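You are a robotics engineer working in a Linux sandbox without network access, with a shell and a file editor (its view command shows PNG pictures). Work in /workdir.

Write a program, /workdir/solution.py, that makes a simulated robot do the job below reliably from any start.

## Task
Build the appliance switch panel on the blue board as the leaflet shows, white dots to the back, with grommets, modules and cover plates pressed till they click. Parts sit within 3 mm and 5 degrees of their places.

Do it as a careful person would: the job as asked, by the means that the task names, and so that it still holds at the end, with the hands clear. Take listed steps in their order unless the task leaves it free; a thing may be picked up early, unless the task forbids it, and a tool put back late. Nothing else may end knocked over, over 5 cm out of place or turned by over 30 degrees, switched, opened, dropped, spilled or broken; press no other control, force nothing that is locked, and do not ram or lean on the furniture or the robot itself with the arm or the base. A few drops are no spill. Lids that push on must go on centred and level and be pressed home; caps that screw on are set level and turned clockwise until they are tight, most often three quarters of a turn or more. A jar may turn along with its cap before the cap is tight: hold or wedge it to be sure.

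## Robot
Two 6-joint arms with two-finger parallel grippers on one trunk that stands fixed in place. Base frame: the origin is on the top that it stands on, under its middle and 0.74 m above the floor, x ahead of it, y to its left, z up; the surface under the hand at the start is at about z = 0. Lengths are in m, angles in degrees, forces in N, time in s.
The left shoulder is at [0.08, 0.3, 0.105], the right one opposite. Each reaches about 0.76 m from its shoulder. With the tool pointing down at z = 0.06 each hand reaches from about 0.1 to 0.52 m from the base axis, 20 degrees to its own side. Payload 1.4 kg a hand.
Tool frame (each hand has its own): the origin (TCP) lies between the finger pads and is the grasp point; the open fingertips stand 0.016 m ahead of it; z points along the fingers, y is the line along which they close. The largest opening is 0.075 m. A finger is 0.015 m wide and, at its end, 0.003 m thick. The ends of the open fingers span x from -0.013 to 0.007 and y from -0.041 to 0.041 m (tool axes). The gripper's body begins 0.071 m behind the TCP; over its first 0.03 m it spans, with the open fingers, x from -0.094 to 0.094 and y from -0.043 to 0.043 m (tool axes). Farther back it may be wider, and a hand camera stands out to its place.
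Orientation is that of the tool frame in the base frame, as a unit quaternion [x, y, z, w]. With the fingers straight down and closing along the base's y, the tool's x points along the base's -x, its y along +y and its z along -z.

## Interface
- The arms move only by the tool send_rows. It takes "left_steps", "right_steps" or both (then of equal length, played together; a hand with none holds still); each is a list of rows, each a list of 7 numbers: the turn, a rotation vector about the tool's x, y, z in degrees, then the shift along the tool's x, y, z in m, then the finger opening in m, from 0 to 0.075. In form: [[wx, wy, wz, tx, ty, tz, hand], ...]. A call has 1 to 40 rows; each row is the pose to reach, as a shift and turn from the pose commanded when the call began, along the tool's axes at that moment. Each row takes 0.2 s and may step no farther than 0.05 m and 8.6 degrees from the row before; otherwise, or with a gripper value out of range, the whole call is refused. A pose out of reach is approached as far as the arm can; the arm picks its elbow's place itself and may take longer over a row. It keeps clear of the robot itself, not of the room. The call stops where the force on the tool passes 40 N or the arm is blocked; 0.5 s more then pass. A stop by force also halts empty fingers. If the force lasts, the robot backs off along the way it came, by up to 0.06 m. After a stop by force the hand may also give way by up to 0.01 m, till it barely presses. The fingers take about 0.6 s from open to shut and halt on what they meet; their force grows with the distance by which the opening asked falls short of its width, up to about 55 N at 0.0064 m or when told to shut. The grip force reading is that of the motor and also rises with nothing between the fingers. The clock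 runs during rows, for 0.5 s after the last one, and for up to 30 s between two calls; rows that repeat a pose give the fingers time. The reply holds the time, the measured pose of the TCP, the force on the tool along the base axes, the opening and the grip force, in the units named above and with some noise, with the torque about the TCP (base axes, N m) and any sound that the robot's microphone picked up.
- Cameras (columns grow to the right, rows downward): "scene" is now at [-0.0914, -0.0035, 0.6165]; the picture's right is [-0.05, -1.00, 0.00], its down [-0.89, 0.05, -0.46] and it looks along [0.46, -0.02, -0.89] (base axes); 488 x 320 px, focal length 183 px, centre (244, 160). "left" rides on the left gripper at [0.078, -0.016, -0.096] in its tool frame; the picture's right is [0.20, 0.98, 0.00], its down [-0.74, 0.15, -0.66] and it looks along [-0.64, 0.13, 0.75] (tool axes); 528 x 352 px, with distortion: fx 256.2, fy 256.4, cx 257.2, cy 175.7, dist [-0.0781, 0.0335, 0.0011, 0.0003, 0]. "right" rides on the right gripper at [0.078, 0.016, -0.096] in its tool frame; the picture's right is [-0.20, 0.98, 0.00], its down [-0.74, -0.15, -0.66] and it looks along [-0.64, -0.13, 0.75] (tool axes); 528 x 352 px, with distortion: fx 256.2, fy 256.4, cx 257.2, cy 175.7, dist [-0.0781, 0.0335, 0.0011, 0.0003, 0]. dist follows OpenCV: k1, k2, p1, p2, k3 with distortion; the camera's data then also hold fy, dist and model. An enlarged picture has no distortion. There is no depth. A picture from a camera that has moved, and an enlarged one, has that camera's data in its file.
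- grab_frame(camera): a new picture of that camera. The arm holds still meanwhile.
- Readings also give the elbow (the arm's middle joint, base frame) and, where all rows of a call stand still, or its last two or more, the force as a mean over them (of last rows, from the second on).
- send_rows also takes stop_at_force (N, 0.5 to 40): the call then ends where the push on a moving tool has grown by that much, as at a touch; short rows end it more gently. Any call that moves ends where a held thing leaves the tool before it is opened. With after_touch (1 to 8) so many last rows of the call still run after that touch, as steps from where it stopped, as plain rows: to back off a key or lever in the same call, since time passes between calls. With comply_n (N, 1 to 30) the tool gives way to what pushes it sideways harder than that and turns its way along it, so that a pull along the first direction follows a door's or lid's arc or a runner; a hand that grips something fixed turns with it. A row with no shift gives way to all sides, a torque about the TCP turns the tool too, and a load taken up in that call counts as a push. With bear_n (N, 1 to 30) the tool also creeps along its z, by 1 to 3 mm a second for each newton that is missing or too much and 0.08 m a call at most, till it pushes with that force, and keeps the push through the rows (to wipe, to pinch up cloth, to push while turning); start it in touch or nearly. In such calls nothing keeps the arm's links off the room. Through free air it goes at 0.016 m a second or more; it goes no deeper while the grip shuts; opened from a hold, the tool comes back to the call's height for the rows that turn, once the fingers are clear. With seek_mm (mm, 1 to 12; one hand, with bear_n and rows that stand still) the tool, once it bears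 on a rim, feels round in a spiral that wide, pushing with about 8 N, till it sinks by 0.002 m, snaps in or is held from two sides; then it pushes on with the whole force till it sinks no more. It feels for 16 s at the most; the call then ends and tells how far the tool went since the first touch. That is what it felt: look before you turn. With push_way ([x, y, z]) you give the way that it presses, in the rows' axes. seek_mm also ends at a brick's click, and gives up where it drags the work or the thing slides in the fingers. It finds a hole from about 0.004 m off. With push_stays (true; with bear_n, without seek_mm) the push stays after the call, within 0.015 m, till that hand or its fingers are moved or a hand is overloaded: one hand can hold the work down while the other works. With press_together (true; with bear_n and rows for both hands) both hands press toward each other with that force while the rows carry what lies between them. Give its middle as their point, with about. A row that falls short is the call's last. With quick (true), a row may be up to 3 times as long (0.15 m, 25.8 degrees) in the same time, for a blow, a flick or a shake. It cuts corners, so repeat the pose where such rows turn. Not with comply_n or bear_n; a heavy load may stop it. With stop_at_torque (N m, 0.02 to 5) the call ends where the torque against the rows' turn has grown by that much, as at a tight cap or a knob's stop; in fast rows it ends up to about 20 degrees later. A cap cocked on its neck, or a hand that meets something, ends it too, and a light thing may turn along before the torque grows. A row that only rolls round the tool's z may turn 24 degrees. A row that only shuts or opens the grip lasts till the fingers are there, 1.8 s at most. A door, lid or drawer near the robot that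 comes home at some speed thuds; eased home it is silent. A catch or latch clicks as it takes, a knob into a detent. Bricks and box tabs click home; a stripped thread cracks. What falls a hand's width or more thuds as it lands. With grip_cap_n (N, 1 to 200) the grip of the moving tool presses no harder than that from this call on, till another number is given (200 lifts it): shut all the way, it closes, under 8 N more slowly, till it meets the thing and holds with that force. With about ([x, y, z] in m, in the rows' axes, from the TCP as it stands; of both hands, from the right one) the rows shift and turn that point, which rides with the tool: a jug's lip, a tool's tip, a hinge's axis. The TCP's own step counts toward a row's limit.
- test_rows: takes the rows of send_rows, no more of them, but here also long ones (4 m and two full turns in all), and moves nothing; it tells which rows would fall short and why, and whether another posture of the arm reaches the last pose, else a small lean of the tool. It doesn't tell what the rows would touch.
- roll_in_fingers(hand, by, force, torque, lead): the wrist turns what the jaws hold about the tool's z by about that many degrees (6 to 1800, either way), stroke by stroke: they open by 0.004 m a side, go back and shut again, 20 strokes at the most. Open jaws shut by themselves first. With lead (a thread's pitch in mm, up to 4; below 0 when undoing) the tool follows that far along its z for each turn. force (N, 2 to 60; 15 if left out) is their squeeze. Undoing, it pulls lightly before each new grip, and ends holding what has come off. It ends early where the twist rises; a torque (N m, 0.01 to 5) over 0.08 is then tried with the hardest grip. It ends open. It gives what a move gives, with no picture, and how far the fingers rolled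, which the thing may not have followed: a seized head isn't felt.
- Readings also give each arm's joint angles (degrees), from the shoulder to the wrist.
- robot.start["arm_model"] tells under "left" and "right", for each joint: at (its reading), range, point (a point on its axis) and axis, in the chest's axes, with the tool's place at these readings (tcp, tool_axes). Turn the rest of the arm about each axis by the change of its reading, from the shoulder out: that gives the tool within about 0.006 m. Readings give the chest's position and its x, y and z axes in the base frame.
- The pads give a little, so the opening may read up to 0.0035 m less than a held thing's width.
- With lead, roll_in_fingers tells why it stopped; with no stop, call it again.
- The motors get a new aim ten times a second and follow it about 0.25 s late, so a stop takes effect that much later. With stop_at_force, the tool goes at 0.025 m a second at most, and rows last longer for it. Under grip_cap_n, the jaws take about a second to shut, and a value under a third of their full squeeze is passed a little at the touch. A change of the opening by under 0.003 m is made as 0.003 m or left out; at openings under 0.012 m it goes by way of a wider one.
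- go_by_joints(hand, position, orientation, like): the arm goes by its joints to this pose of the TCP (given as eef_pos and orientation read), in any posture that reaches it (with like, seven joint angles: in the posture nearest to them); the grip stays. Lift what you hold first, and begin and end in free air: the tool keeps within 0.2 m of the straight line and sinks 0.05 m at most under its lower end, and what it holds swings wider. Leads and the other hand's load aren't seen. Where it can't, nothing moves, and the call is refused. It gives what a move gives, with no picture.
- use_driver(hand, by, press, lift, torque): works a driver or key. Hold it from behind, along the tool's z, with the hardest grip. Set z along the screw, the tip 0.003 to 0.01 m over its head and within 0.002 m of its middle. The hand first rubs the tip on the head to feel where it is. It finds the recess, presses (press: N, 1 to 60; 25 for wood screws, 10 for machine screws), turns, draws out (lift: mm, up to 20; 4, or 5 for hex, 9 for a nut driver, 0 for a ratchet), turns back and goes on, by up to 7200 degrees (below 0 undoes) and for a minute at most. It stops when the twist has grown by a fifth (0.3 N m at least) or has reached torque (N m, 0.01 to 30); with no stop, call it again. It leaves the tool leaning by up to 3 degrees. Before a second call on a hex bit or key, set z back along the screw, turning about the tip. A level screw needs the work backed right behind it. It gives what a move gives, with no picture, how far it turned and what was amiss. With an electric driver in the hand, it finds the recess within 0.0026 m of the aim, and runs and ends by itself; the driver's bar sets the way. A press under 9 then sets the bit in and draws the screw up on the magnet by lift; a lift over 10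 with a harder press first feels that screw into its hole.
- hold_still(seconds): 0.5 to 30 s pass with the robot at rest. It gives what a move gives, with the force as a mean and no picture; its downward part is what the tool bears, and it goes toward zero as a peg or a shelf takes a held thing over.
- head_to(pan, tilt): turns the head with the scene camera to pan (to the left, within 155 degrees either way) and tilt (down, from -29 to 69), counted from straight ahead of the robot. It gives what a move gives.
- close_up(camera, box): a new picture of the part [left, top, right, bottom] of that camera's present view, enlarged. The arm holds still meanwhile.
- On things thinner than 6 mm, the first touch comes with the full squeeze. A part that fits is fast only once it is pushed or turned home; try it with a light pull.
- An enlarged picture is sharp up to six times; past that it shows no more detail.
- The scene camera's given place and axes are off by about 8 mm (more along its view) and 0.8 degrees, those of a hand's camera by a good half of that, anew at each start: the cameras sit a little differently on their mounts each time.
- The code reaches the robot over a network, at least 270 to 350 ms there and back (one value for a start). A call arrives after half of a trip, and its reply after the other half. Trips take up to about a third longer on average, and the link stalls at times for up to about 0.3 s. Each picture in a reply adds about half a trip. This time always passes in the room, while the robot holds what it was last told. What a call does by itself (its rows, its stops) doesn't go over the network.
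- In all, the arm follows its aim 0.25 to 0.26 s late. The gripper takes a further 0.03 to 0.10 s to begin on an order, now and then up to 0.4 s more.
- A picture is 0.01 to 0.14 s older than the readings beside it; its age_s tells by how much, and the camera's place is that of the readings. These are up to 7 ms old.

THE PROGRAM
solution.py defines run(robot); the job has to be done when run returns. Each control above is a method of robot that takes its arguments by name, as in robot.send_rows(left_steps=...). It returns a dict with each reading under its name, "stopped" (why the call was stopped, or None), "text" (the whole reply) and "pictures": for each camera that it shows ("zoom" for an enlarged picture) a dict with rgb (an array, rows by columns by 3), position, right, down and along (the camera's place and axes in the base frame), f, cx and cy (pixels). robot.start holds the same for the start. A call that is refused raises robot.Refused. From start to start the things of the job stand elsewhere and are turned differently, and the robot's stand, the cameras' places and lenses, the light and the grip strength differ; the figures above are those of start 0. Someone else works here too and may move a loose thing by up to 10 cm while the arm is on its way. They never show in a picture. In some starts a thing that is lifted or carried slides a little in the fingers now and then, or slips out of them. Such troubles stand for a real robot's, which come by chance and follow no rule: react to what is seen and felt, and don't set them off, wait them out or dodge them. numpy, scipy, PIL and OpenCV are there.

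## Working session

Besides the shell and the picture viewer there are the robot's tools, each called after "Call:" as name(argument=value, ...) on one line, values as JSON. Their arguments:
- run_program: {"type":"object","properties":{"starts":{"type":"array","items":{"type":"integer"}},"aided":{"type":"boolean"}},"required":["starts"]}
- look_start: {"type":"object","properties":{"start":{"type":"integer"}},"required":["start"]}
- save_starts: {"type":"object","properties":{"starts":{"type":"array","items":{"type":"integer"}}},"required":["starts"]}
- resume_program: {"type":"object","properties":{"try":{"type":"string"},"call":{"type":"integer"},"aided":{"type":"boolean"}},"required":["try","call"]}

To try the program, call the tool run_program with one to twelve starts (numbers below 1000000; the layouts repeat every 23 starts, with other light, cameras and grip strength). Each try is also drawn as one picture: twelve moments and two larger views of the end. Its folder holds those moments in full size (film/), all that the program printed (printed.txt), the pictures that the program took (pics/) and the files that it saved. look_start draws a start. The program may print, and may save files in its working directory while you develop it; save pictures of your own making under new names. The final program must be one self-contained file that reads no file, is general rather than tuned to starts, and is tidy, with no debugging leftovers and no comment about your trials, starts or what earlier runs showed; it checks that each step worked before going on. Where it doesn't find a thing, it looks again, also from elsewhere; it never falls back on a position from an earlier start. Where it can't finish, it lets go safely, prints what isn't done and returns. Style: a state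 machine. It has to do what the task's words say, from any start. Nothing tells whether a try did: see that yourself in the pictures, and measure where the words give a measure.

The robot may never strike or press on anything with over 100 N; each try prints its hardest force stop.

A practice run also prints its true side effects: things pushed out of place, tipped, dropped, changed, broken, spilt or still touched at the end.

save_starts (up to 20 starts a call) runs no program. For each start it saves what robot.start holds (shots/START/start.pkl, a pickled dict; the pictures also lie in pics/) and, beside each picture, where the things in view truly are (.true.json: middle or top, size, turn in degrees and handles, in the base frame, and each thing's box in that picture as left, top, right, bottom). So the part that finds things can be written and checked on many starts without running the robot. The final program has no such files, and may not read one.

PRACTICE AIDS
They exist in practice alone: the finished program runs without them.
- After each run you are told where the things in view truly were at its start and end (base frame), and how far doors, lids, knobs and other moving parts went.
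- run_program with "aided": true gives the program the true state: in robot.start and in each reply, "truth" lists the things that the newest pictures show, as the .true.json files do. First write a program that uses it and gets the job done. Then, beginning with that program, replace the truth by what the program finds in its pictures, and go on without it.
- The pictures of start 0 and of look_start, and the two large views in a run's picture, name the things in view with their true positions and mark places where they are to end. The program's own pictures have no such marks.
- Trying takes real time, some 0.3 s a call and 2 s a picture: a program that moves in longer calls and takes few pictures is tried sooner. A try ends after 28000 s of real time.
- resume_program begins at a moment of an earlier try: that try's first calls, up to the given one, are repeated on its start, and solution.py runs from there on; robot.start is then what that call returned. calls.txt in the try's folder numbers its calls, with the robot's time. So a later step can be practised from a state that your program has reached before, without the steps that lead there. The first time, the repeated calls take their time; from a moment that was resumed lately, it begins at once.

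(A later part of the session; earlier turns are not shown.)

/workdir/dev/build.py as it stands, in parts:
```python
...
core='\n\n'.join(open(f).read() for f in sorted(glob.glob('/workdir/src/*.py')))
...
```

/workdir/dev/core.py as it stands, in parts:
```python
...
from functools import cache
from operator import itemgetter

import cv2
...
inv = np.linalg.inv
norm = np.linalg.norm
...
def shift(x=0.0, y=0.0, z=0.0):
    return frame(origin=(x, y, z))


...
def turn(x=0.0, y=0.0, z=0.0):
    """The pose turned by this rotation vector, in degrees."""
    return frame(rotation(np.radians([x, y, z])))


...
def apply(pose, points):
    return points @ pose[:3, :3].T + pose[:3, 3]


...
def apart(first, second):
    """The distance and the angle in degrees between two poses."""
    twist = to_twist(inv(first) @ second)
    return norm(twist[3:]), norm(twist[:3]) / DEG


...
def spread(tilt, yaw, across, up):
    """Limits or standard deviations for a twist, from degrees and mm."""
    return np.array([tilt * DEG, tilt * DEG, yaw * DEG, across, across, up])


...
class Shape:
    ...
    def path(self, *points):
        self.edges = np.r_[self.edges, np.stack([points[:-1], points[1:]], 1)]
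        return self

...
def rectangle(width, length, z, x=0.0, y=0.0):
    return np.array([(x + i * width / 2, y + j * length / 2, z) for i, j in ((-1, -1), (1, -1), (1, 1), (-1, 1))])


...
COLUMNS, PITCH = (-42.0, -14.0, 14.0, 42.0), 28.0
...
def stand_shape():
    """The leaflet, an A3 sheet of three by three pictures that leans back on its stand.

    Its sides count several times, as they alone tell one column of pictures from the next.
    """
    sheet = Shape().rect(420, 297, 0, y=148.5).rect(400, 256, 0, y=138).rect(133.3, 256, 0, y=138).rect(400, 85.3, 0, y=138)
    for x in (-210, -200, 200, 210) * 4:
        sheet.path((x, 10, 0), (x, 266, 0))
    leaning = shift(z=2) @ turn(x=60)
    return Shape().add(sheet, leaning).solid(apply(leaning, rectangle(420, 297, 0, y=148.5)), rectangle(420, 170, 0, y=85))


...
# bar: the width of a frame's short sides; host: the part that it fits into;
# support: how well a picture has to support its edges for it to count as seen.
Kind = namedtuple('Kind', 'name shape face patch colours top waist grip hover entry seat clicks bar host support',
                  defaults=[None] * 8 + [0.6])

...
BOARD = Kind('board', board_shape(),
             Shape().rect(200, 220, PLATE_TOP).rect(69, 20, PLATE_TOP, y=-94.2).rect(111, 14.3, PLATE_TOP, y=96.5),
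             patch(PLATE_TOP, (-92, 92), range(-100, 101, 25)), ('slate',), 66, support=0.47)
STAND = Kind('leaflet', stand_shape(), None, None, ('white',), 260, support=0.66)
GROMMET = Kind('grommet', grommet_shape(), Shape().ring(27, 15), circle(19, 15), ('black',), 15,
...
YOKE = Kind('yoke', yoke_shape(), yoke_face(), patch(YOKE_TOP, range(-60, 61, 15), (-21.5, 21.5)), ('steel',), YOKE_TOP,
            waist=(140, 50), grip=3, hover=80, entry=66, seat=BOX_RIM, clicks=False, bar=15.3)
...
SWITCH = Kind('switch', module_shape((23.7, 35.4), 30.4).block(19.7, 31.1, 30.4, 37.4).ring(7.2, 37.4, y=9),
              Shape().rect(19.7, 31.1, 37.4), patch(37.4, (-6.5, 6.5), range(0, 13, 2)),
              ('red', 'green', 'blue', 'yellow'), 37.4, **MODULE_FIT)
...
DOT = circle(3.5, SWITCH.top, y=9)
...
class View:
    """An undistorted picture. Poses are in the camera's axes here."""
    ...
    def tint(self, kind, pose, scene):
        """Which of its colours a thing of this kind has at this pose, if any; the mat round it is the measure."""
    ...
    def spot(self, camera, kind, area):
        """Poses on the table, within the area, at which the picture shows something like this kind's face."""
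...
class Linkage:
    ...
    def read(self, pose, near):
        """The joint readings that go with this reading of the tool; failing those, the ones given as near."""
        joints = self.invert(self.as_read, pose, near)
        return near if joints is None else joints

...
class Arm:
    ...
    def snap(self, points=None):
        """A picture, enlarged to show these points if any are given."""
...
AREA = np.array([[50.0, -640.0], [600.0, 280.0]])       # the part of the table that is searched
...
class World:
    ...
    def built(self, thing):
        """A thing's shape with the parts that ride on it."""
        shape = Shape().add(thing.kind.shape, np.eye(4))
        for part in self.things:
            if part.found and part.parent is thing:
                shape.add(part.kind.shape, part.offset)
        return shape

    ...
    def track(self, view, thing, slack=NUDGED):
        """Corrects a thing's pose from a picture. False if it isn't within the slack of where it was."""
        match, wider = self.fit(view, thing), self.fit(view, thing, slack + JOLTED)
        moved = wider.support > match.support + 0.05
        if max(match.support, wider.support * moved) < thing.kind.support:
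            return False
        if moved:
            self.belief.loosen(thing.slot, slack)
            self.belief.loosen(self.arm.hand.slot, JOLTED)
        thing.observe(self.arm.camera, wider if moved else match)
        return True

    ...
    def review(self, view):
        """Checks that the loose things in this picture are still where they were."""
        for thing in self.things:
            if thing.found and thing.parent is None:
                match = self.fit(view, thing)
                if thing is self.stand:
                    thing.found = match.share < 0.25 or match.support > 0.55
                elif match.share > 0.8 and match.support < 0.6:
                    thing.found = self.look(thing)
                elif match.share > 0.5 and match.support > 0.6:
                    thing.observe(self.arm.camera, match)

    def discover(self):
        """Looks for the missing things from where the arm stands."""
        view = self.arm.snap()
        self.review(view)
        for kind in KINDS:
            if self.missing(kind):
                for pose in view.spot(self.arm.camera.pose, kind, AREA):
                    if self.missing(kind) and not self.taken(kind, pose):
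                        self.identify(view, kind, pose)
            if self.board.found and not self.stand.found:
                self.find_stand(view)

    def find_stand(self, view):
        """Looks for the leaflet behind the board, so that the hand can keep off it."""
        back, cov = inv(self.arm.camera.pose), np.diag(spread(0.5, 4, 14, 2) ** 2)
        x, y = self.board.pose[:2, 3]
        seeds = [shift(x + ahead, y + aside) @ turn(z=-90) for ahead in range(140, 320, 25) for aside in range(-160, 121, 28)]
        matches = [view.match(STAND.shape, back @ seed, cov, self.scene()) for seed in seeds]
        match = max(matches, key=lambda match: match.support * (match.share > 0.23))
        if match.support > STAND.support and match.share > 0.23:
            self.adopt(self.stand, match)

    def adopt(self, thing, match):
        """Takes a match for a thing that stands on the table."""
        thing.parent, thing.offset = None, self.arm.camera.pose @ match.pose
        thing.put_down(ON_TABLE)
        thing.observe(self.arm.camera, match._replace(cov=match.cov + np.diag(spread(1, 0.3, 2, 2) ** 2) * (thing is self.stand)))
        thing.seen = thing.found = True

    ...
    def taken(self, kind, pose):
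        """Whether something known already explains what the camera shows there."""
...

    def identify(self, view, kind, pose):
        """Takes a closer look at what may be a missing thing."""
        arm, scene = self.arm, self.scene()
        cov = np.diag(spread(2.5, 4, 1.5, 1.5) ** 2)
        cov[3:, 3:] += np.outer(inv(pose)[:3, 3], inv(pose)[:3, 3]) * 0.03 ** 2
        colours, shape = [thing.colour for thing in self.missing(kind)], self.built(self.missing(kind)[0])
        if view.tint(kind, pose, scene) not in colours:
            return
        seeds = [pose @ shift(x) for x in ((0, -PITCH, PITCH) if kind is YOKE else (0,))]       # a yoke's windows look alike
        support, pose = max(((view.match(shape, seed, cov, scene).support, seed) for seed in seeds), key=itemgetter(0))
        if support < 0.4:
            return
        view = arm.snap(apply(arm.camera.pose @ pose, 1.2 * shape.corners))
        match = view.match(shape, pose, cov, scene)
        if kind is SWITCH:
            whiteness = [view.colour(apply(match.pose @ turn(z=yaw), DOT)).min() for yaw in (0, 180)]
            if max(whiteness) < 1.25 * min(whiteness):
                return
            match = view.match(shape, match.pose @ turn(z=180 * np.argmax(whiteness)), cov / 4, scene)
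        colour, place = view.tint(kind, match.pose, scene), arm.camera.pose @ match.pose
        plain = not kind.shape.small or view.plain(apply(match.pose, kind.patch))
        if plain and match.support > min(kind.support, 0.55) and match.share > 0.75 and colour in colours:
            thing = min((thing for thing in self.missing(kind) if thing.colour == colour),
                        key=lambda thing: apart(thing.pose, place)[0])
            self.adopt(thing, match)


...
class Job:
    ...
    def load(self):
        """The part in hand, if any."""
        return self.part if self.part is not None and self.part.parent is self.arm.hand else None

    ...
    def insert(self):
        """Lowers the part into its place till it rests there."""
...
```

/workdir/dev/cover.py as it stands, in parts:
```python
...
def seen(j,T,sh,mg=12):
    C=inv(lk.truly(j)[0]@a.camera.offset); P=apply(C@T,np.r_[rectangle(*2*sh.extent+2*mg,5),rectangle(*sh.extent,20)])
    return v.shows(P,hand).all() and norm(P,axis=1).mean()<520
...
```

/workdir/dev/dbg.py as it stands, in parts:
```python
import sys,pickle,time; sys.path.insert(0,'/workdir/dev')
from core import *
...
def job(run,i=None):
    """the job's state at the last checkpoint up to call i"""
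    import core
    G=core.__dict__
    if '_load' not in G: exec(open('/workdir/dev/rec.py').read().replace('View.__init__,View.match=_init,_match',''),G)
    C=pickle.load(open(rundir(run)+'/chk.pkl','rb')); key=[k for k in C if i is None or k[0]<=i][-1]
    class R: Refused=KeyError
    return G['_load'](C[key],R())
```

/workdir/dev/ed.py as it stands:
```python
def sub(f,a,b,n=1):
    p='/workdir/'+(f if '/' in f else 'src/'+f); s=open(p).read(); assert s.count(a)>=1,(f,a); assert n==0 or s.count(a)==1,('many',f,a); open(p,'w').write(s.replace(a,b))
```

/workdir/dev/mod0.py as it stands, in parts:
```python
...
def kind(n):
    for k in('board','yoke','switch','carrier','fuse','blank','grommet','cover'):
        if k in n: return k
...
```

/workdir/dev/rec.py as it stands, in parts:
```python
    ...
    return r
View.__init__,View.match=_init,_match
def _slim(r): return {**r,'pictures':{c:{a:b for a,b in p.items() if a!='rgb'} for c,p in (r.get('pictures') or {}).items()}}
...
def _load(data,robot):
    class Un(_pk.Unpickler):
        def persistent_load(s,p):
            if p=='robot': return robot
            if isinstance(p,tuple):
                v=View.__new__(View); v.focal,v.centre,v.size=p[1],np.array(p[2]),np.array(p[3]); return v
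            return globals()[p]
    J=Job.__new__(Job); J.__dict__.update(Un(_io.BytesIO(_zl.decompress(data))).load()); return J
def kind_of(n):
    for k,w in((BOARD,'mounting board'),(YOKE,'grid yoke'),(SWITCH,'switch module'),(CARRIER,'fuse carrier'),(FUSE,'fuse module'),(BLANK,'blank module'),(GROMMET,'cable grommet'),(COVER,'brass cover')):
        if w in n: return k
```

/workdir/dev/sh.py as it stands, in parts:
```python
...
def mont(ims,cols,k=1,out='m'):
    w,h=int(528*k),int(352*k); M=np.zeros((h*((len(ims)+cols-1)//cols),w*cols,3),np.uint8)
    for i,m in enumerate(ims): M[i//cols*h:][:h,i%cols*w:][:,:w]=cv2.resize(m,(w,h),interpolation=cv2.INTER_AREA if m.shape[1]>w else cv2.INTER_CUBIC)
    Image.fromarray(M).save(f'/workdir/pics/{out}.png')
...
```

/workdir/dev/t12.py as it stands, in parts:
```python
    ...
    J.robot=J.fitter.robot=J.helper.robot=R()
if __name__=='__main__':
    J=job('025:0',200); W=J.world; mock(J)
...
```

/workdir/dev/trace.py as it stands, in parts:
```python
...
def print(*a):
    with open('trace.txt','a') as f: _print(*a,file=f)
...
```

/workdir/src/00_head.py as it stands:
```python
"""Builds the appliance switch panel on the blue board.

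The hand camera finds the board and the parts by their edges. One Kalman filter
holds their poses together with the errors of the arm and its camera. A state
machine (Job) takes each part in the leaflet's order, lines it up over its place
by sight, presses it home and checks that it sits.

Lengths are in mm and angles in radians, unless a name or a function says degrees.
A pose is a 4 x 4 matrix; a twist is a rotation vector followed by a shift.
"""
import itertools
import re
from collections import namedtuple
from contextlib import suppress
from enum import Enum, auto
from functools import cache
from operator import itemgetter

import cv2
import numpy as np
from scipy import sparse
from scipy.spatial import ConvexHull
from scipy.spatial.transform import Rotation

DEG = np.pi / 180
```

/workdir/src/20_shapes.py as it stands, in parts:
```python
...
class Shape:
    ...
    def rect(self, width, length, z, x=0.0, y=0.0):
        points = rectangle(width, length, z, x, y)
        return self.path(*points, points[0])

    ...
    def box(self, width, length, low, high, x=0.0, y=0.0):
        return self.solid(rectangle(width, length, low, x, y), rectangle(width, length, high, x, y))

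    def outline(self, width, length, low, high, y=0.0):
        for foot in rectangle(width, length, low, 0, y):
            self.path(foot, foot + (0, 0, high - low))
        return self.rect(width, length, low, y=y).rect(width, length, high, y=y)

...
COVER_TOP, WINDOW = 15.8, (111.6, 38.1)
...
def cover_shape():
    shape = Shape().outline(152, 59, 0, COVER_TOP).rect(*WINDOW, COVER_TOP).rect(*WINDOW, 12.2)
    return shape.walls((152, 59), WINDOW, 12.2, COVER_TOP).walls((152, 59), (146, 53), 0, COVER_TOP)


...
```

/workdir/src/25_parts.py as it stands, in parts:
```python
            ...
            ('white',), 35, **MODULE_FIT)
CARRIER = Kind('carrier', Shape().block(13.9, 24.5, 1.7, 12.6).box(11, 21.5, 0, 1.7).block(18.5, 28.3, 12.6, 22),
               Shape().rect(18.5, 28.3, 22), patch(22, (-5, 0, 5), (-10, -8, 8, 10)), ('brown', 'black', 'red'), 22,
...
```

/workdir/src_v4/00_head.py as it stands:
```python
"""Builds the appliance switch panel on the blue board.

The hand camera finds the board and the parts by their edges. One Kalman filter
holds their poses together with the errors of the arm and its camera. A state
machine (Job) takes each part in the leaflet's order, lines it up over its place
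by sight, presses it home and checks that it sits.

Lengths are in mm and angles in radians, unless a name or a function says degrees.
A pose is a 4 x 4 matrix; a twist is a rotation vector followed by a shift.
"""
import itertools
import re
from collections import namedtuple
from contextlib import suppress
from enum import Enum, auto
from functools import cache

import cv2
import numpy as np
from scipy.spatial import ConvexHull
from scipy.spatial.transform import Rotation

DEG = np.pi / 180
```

```bash
cd /workdir/dev && export OMP_NUM_THREADS=1 && cat > /tmp/e6.py <<'E'
import sys; sys.path.insert(0,'/workdir/dev')
from ed import sub
sub('25_parts.py','''# support: how well a picture has to support its edges for it to count as seen.
Kind = namedtuple('Kind', 'name shape face patch colours top waist grip hover entry seat clicks bar host support',
                  defaults=[None] * 8 + [0.6])''','''# to_find, to_keep: how well a picture has to support its edges for it to be found, and to be taken as still there.
Kind = namedtuple('Kind', 'name shape face patch colours top waist grip hover entry seat clicks bar host to_find to_keep',
                  defaults=[None] * 8 + [0.55, 0.58])''')
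sub('25_parts.py','support=0.47','to_find=0.65, to_keep=0.5')
sub('25_parts.py','support=0.66','to_find=0.66, to_keep=0.55')
sub('60_world.py','thing.kind.support','thing.kind.to_keep')
sub('60_world.py','STAND.support','STAND.to_find')
sub('60_world.py','match.support > 0.55\n','match.support > STAND.to_keep\n')
s=open('/workdir/src/60_world.py').read()
a=s.index("            if self.missing(kind):\n"); b=s.index("            if self.board.found and not self.stand.found")
s=s[:a]+'''            for pose in self.candidates(view, kind) if self.missing(kind) else ():
                if self.missing(kind) and not self.taken(kind, pose):
                    self.identify(kind, pose)
'''+s[b:]
a=s.index("    def identify(")
s=s[:a]+'''    def candidates(self, view, kind):
        """The poses at which this picture may show a missing thing of this kind, the likeliest first."""
        scene, missing = self.scene(), self.missing(kind)
        slides = (0, -PITCH, PITCH) if kind is YOKE else (0,)       # a yoke's windows look alike
        matches = [view.match(self.built(missing[0]), pose @ shift(x), spotting_cov(kind, pose), scene)
                   for pose in view.spot(self.arm.camera.pose, kind, AREA)
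                   if not self.taken(kind, pose) and view.tint(kind, pose, scene) in [thing.colour for thing in missing]
                   for x in slides]
        matches = [match for match in matches if match.support > kind.to_find - 0.13 and match.share > 0.5]
        return [match.pose for match in sorted(matches, key=lambda match: -match.support)]

    def identify(self, kind, pose):
        """Takes a closer look at what may be a missing thing."""
        arm, scene, cov = self.arm, self.scene(), spotting_cov(kind, pose)
        shape = self.built(self.missing(kind)[0])
        view = arm.snap(apply(arm.camera.pose @ pose, 1.2 * shape.corners))
        match = view.match(shape, pose, cov, scene)
        if kind is SWITCH:
            whiteness = [view.colour(apply(match.pose @ turn(z=yaw), DOT)).min() for yaw in (0, 180)]
            if max(whiteness) < 1.25 * min(whiteness):
                return
            match = view.match(shape, match.pose @ turn(z=180 * np.argmax(whiteness)), cov / 4, scene)
        colour, place = view.tint(kind, match.pose, scene), arm.camera.pose @ match.pose
        things = [thing for thing in self.missing(kind) if thing.colour == colour]
        plain = not kind.shape.small or view.plain(apply(match.pose, kind.patch))
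        if things and plain and match.support > kind.to_find and match.share > (0.5 if kind is BOARD else 0.75):
            self.adopt(min(things, key=lambda thing: apart(thing.pose, place)[0]), match)


def spotting_cov(kind, pose):
    """How far a thing may be from where the camera has spotted it: most of all along the line of sight."""
    cov, eye = np.diag(spread(2.5, 4, 1.5 if kind.shape.small else 4, 1.5) ** 2), inv(pose)[:3, 3]
    cov[3:, 3:] += np.outer(eye, eye) * 0.03 ** 2
    return cov
'''
open('/workdir/src/60_world.py','w').write(s)
sub('00_head.py','from operator import itemgetter\n','')
E
python3 /tmp/e6.py; python3 build.py; cat > dd.py <<'E'
"""the drop data set"""
from dbg import *
from t12 import mock
import core
def records(starts=(0,3,7,9,12,13,15,16,18,1),run='027'):
    G=core.__dict__
    if '_load' not in G: exec(open('/workdir/dev/rec.py').read().replace('View.__init__,View.match=_init,_match',''),G)
    for s in starts:
        L=load(f'{run}_start{s}')[1]
        for r in pickle.load(open(f'/workdir/runs/{run}_start{s}/drops.pkl','rb')):
            r['s']=s; r['L']=L; r['key']='%d:%d'%(s,r['i']); yield r
def setup(r):
    L,i=r['L'],r['i']; P=[L[i+1+k][2]['pictures']['zoom'] for k in range(16)]; wide=L[i][2]['pictures']['zoom']
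    big=np.vstack([np.hstack([P[4*y+x]['rgb'] for x in range(4)]) for y in range(4)]); p0=P[0]
    class R:
        Refused=KeyError; calls=0
        def test_rows(s,**k): return dict(text='')
        def close_up(s,camera,box):
            s.calls+=1
            if box==[0,0,528,352]: return dict(pictures=dict(zoom=wide))
            l,t,rr,b=4*np.array(box); k=528/(rr-l); h=int(round((b-t)*k)); im=cv2.resize(big[t:b,l:rr],(528,h),interpolation=cv2.INTER_AREA)
            return dict(pictures=dict(zoom=dict(rgb=im,f=p0['f']*k,cx=(p0['cx']-l)*k,cy=(p0['cy']-t)*h/(b-t))))
    J=core._load(r['job'],R()); part=J.world.things[r['what'][0]]
    for a in(J.fitter,J.helper): a.lens.lens=None
    name=[t for t in (r['truth'] or []) if core.kind_of(t['name']) is part.kind and (len(part.kind.colours)==1 or t['name'].startswith(part.colour))]
    known=[t.middle for t in J.world.things if t.found and t.kind is part.kind]
    name=[t for t in name if all(norm(np.array(t['centre'])*1e3-k)>14 for k in known)]
    return J,part,name,P
if __name__=='__main__':
    ims=[]
    for r in records():
        if r['what'][1]: continue
        J,part,T,P=setup(r)
        if not ims: print([(p['f'],p['cx'],p['cy']) for p in P[:6]])
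        print(r['key'],part,part.pose[:2,3].round(),[(np.round(np.array(t['centre'])*1e3),t['tilt']) for t in T])
        im=J.arm.snap(apply(shift(*part.pose[:2,3],30),rectangle(170,170,0))).rgb.copy(); cv2.putText(im,r['key']+' '+str(part),(4,30),0,1,(255,0,255),2); ims.append(im)
    mont(ims[:24],4,.75); mont(ims[24:],4,.75,'m2')
E
python3 dd.py
```

```text
[(956.7, 1007.7, 689.8), (954.6, 494.5, 683.8), (952.8, -18.5, 683.2), (963.3, -537.0, 693.3), (949.7, 1000.3, 347.4), (999.3, 501.0, 352.1)]
0:561 steel yoke [363. -72.] [(array([364., -70.,  60.]), 1)]
3:155 steel yoke [ 368. -125.] [(array([ 376., -121.,   60.]), 0)]
3:234 steel yoke [288. -63.] [(array([293., -28.,  38.]), 30), (array([ 376., -121.,   60.]), 0)]
3:312 green switch [ 362. -182.] [(array([ 385., -166.,   61.]), 31)]
3:395 red switch [ 389. -110.] [(array([ 399., -114.,   75.]), 0)]
3:471 brass cover [ 369. -132.] [(array([ 343., -146.,   51.]), 90)]
3:552 yellow switch [ 363. -296.] [(array([ 460., -312.,   13.]), 86)]
3:627 white fuse [ 308. -175.] [(array([ 305., -169.,   42.]), 83)]
7:212 red switch [ 372. -123.] [(array([ 461., -187.,   13.]), 86)]
7:287 green switch [ 365. -164.] [(array([ 360., -146.,   77.]), 86)]
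7:363 black carrier [ 267. -155.] [(array([ 278., -149.,   69.]), 106)]
9:184 red switch [313. -92.] [(array([320., -97.,  64.]), 0)]
9:266 green switch [ 373. -148.] [(array([ 387., -149.,   40.]), 0)]
9:345 white fuse [ 232. -132.] []
9:423 yellow switch [ 336. -289.] [(array([ 306., -288.,   20.]), 78)]
9:498 black carrier [ 240. -167.] [(array([ 257., -173.,   35.]), 0)]
12:268 black grommet [ 371. -139.] [(array([ 362., -150.,   36.]), 71)]
12:345 black grommet [ 351. -126.] [(array([ 345., -131.,   33.]), 47), (array([ 362., -150.,   36.]), 69)]
12:420 white fuse [ 303. -158.] []
12:496 green switch [ 338. -199.] [(array([ 260., -257.,   13.]), 86)]
13:199 red switch [354. -94.] [(array([357., -93.,  64.]), 0)]
13:279 blue switch [ 376. -212.] []
13:366 brass cover [453. -64.] []
13:448 white fuse [ 306. -203.] []
15:366 grey blank [ 324. -148.] [(array([ 314., -149.,   76.]), 33)]
15:444 white fuse [ 318. -198.] [(array([ 319., -201.,   76.]), 34)]
15:519 black carrier [ 270. -164.] [(array([ 285., -158.,   47.]), 83)]
15:595 white fuse [ 294. -150.] [(array([ 319., -201.,   76.]), 34)]
15:672 brass cover [ 373. -126.] [(array([ 475., -128.,    8.]), 180)]
15:750 brown carrier [ 234. -221.] [(array([ 228., -218.,   32.]), 0)]
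15:832 brass cover [ 386. -120.] [(array([ 475., -128.,    8.]), 180), (array([ 449., -120.,   26.]), 166)]
16:144 steel yoke [ 369. -121.] [(array([ 373., -123.,   54.]), 24)]
16:223 steel yoke [263. -24.] [(array([270., -14.,  37.]), 28), (array([ 373., -123.,   54.]), 24)]
16:298 grey blank [ 325. -120.] [(array([ 330., -123.,   74.]), 0)]
16:373 green switch [ 349. -221.] [(array([ 268., -306.,   20.]), 78)]
16:448 red switch [ 438. -208.] [(array([ 524., -192.,   13.]), 86)]
16:532 brass cover [410. -96.] [(array([ 494., -123.,    8.]), 180)]
18:441 grey blank [ 368. -145.] [(array([ 408., -294.,   13.]), 86)]
18:519 white fuse [ 404. -164.] [(array([ 512., -104.,   18.]), 180)]
18:597 black carrier [ 246. -140.] [(array([ 225., -151.,   32.]), 180)]
18:678 brown carrier [ 310. -131.] [(array([ 269., -118.,   68.]), 81)]
18:759 white fuse [ 306. -142.] [(array([ 295., -145.,   82.]), 0), (array([ 512., -104.,   18.]), 180)]
18:839 brass cover [432. -46.] [(array([397., 143.,   8.]), 0), (array([428., -39.,  18.]), 22)]
18:917 white fuse [ 339. -140.] [(array([ 292., -146.,   82.]), 0), (array([ 512., -104.,   18.]), 180)]
1:572 brown carrier [ 333. -212.] [(array([ 272., -339.,   11.]), 180)]
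1:650 black carrier [ 316. -155.] []
1:730 red carrier [ 327. -201.] []
1:807 brass cover [430. -41.] []
1:887 brass cover [459. -96.] []
```

View /workdir/pics/m.png

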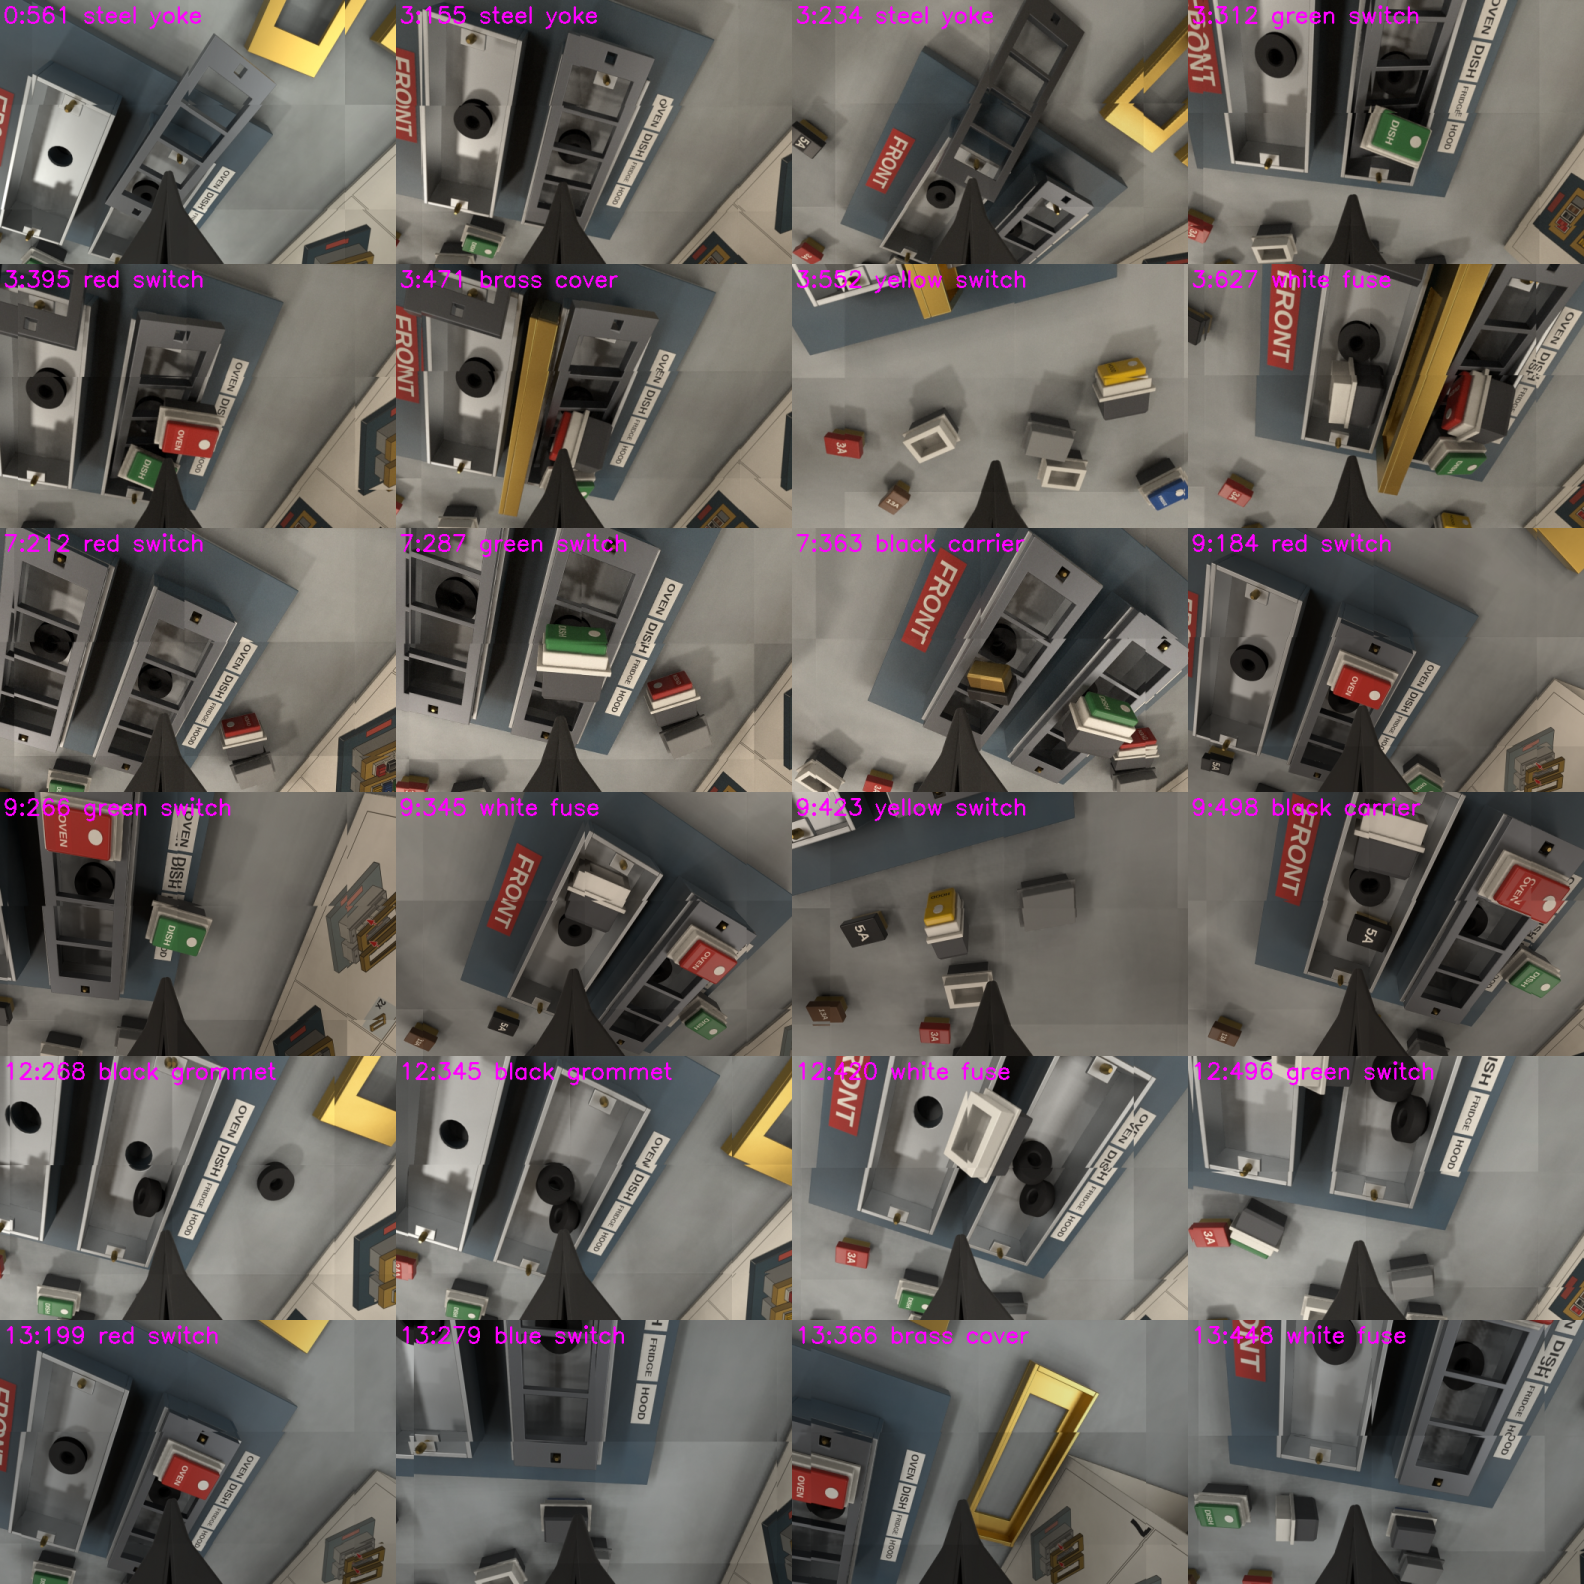

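View /workdir/pics/m2.png

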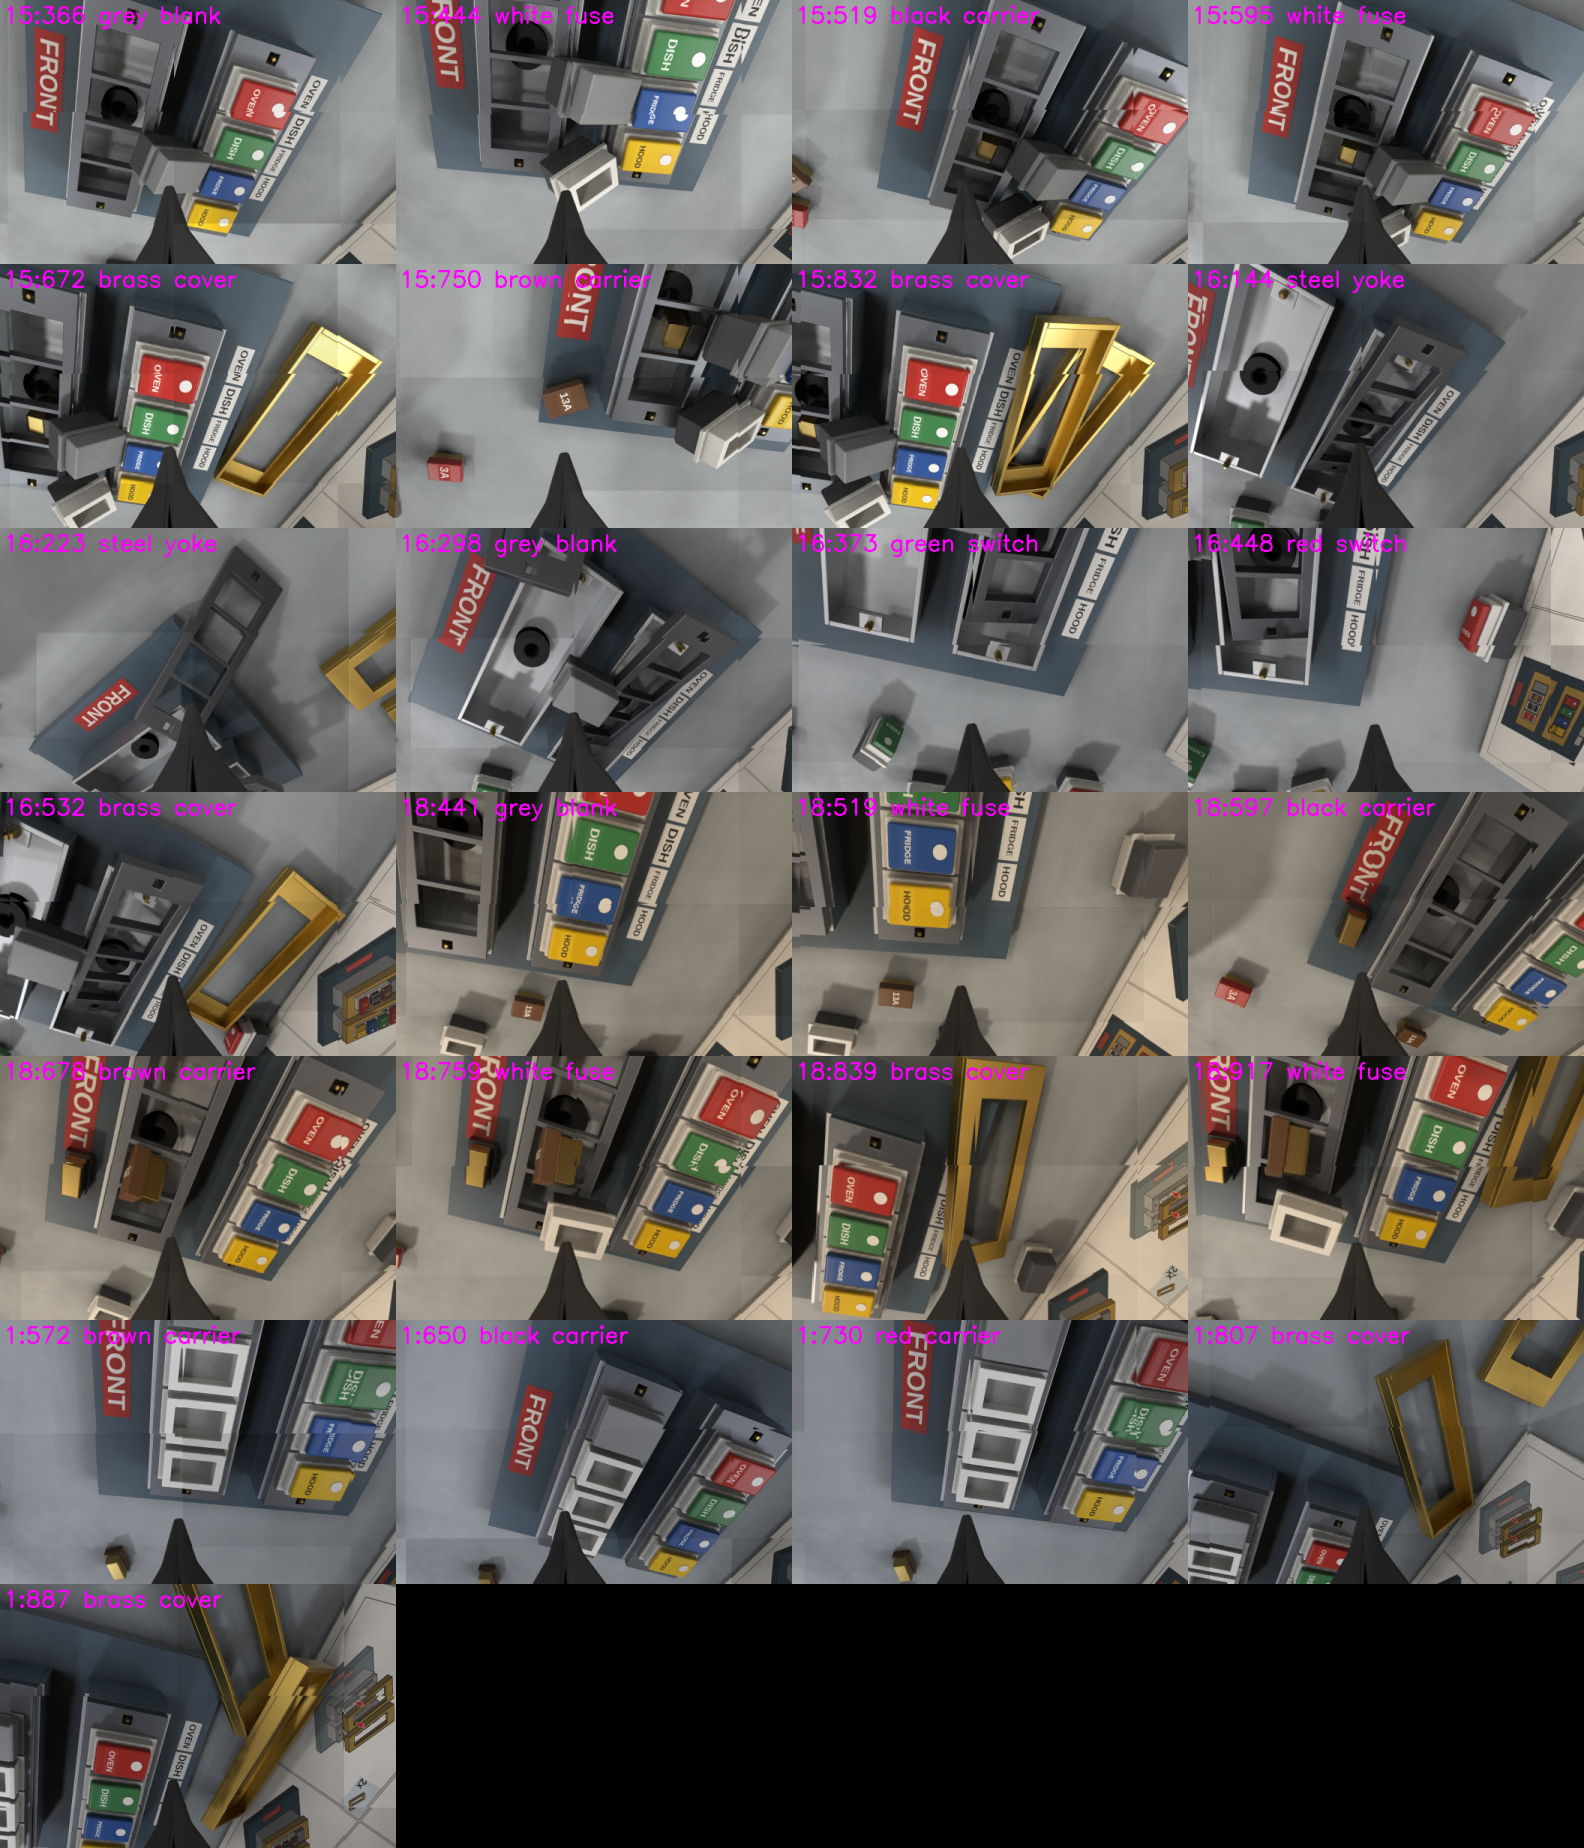

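```bash
cd /workdir/dev && export OMP_NUM_THREADS=1 && python3 - <<'E'
from ed import sub
sub('dev/dd.py',"""    big=np.vstack([np.hstack([P[4*y+x]['rgb'] for x in range(4)]) for y in range(4)]); p0=P[0]
""","""    import os; fn='/tmp/big_%s.png'%r['key']; K=lambda p,k=1:np.array([[p['f']*k,0,p['cx']*k-.5],[0,p['f']*k,p['cy']*k-.5],[0,0,1]]); p0=dict(f=wide['f']*4,cx=wide['cx']*4,cy=wide['cy']*4)
    if not os.path.exists(fn):
        up=cv2.resize(wide['rgb'],None,fx=4,fy=4,interpolation=cv2.INTER_CUBIC).astype(np.float32); big=up.copy()
        for p in P:
            H=K(wide,4)@inv(K(p)); t=cv2.warpPerspective(p['rgb'].astype(np.float32),H,(2112,1408),flags=cv2.INTER_CUBIC,borderMode=cv2.BORDER_REPLICATE); m=cv2.warpPerspective(np.ones((352,528),np.float32),H,(2112,1408))>.99
            lo=cv2.GaussianBlur(up,(0,0),14)/(cv2.GaussianBlur(np.where(m[...,None],t,up*(t[m].mean(0)/up[m].mean(0))).astype(np.float32),(0,0),14)+1e-3); big[m]=(t*lo)[m]
        cv2.imwrite(fn,np.clip(big,0,255).astype(np.uint8))
    big=cv2.imread(fn)
""")
sub('dev/dd.py',"""l,t,rr,b=4*np.array(box);""","""q=np.array(box,float).reshape(2,2); q=(q-(257.2,175.7))/256.3; q=q/(1-.078*(q**2).sum(1,keepdims=True)+.0335*(q**2).sum(1,keepdims=True)**2)*p0['f']+(p0['cx'],p0['cy']); l,t,rr,b=np.clip(np.rint(q),0,(2112,1408)).astype(int).ravel();""")
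sub('20_shapes.py',"rect(*WINDOW, COVER_TOP).rect(*WINDOW, 12.2)\n","rect(*WINDOW, COVER_TOP).rect(*WINDOW, 12.2).outline(146, 53, 0, 12.2)\n")
sub('25_parts.py',".box(11, 21.5, 0, 1.7)",".rect(11, 21.5, 0).box(11, 21.5, 0, 1.7)")
E
python3 build.py; cat > /tmp/mk.py <<'E'
import sys; sys.path.insert(0,'/workdir/dev')
from dd import *
for n,r in enumerate(records()):
    if n%2==int(sys.argv[1]): setup(r)
E
(python3 /tmp/mk.py 0 & python3 /tmp/mk.py 1; wait) ; python3 - <<'E'
from dd import *
ims=[]
for r in records():
    if r['key'] in('15:672','18:597','12:268','3:552','18:678','18:519','13:366','7:363','12:345'):
        J,part,T,P=setup(r); c=np.array(T[0 if r['key']!='13:366' else 0]['centre'])*1e3 if T else np.r_[470,-120,8]
        ims.append(J.arm.snap(apply(shift(*c),rectangle(*[part.kind.shape.radius*1.6]*2,0))).rgb)
mont(ims,3,1)
E
```

```text
Traceback (most recent call last):
  File "/tmp/mk.py", line 4, in <module>
    if n%2==int(sys.argv[1]): setup(r)
                              ~~~~~^^^
  File "/workdir/dev/dd.py", line 19, in setup
    lo=cv2.GaussianBlur(up,(0,0),14)/(cv2.GaussianBlur(np.where(m[...,None],t,up*(t[m].mean(0)/up[m].mean(0))).astype(np.float32),(0,0),14)+1e-3); big[m]=(t*lo)[m]
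                                                                                               ~~^^^
IndexError: boolean index did not match indexed array along axis 0; size of axis is 1416 but size of corresponding boolean axis is 1408
Traceback (most recent call last):
  File "/tmp/mk.py", line 4, in <module>
    if n%2==int(sys.argv[1]): setup(r)
                              ~~~~~^^^
  File "/workdir/dev/dd.py", line 19, in setup
    lo=cv2.GaussianBlur(up,(0,0),14)/(cv2.GaussianBlur(np.where(m[...,None],t,up*(t[m].mean(0)/up[m].mean(0))).astype(np.float32),(0,0),14)+1e-3); big[m]=(t*lo)[m]
                                                                                               ~~^^^
IndexError: boolean index did not match indexed array along axis 0; size of axis is 1416 but size of corresponding boolean axis is 1408
Traceback (most recent call last):
  File "<stdin>", line 5, in <module>
  File "/workdir/dev/dd.py", line 19, in setup
    lo=cv2.GaussianBlur(up,(0,0),14)/(cv2.GaussianBlur(np.where(m[...,None],t,up*(t[m].mean(0)/up[m].mean(0))).astype(np.float32),(0,0),14)+1e-3); big[m]=(t*lo)[m]
                                                                                               ~~^^^
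IndexError: boolean index did not match indexed array along axis 0; size of axis is 1416 but size of corresponding boolean axis is 1408
```

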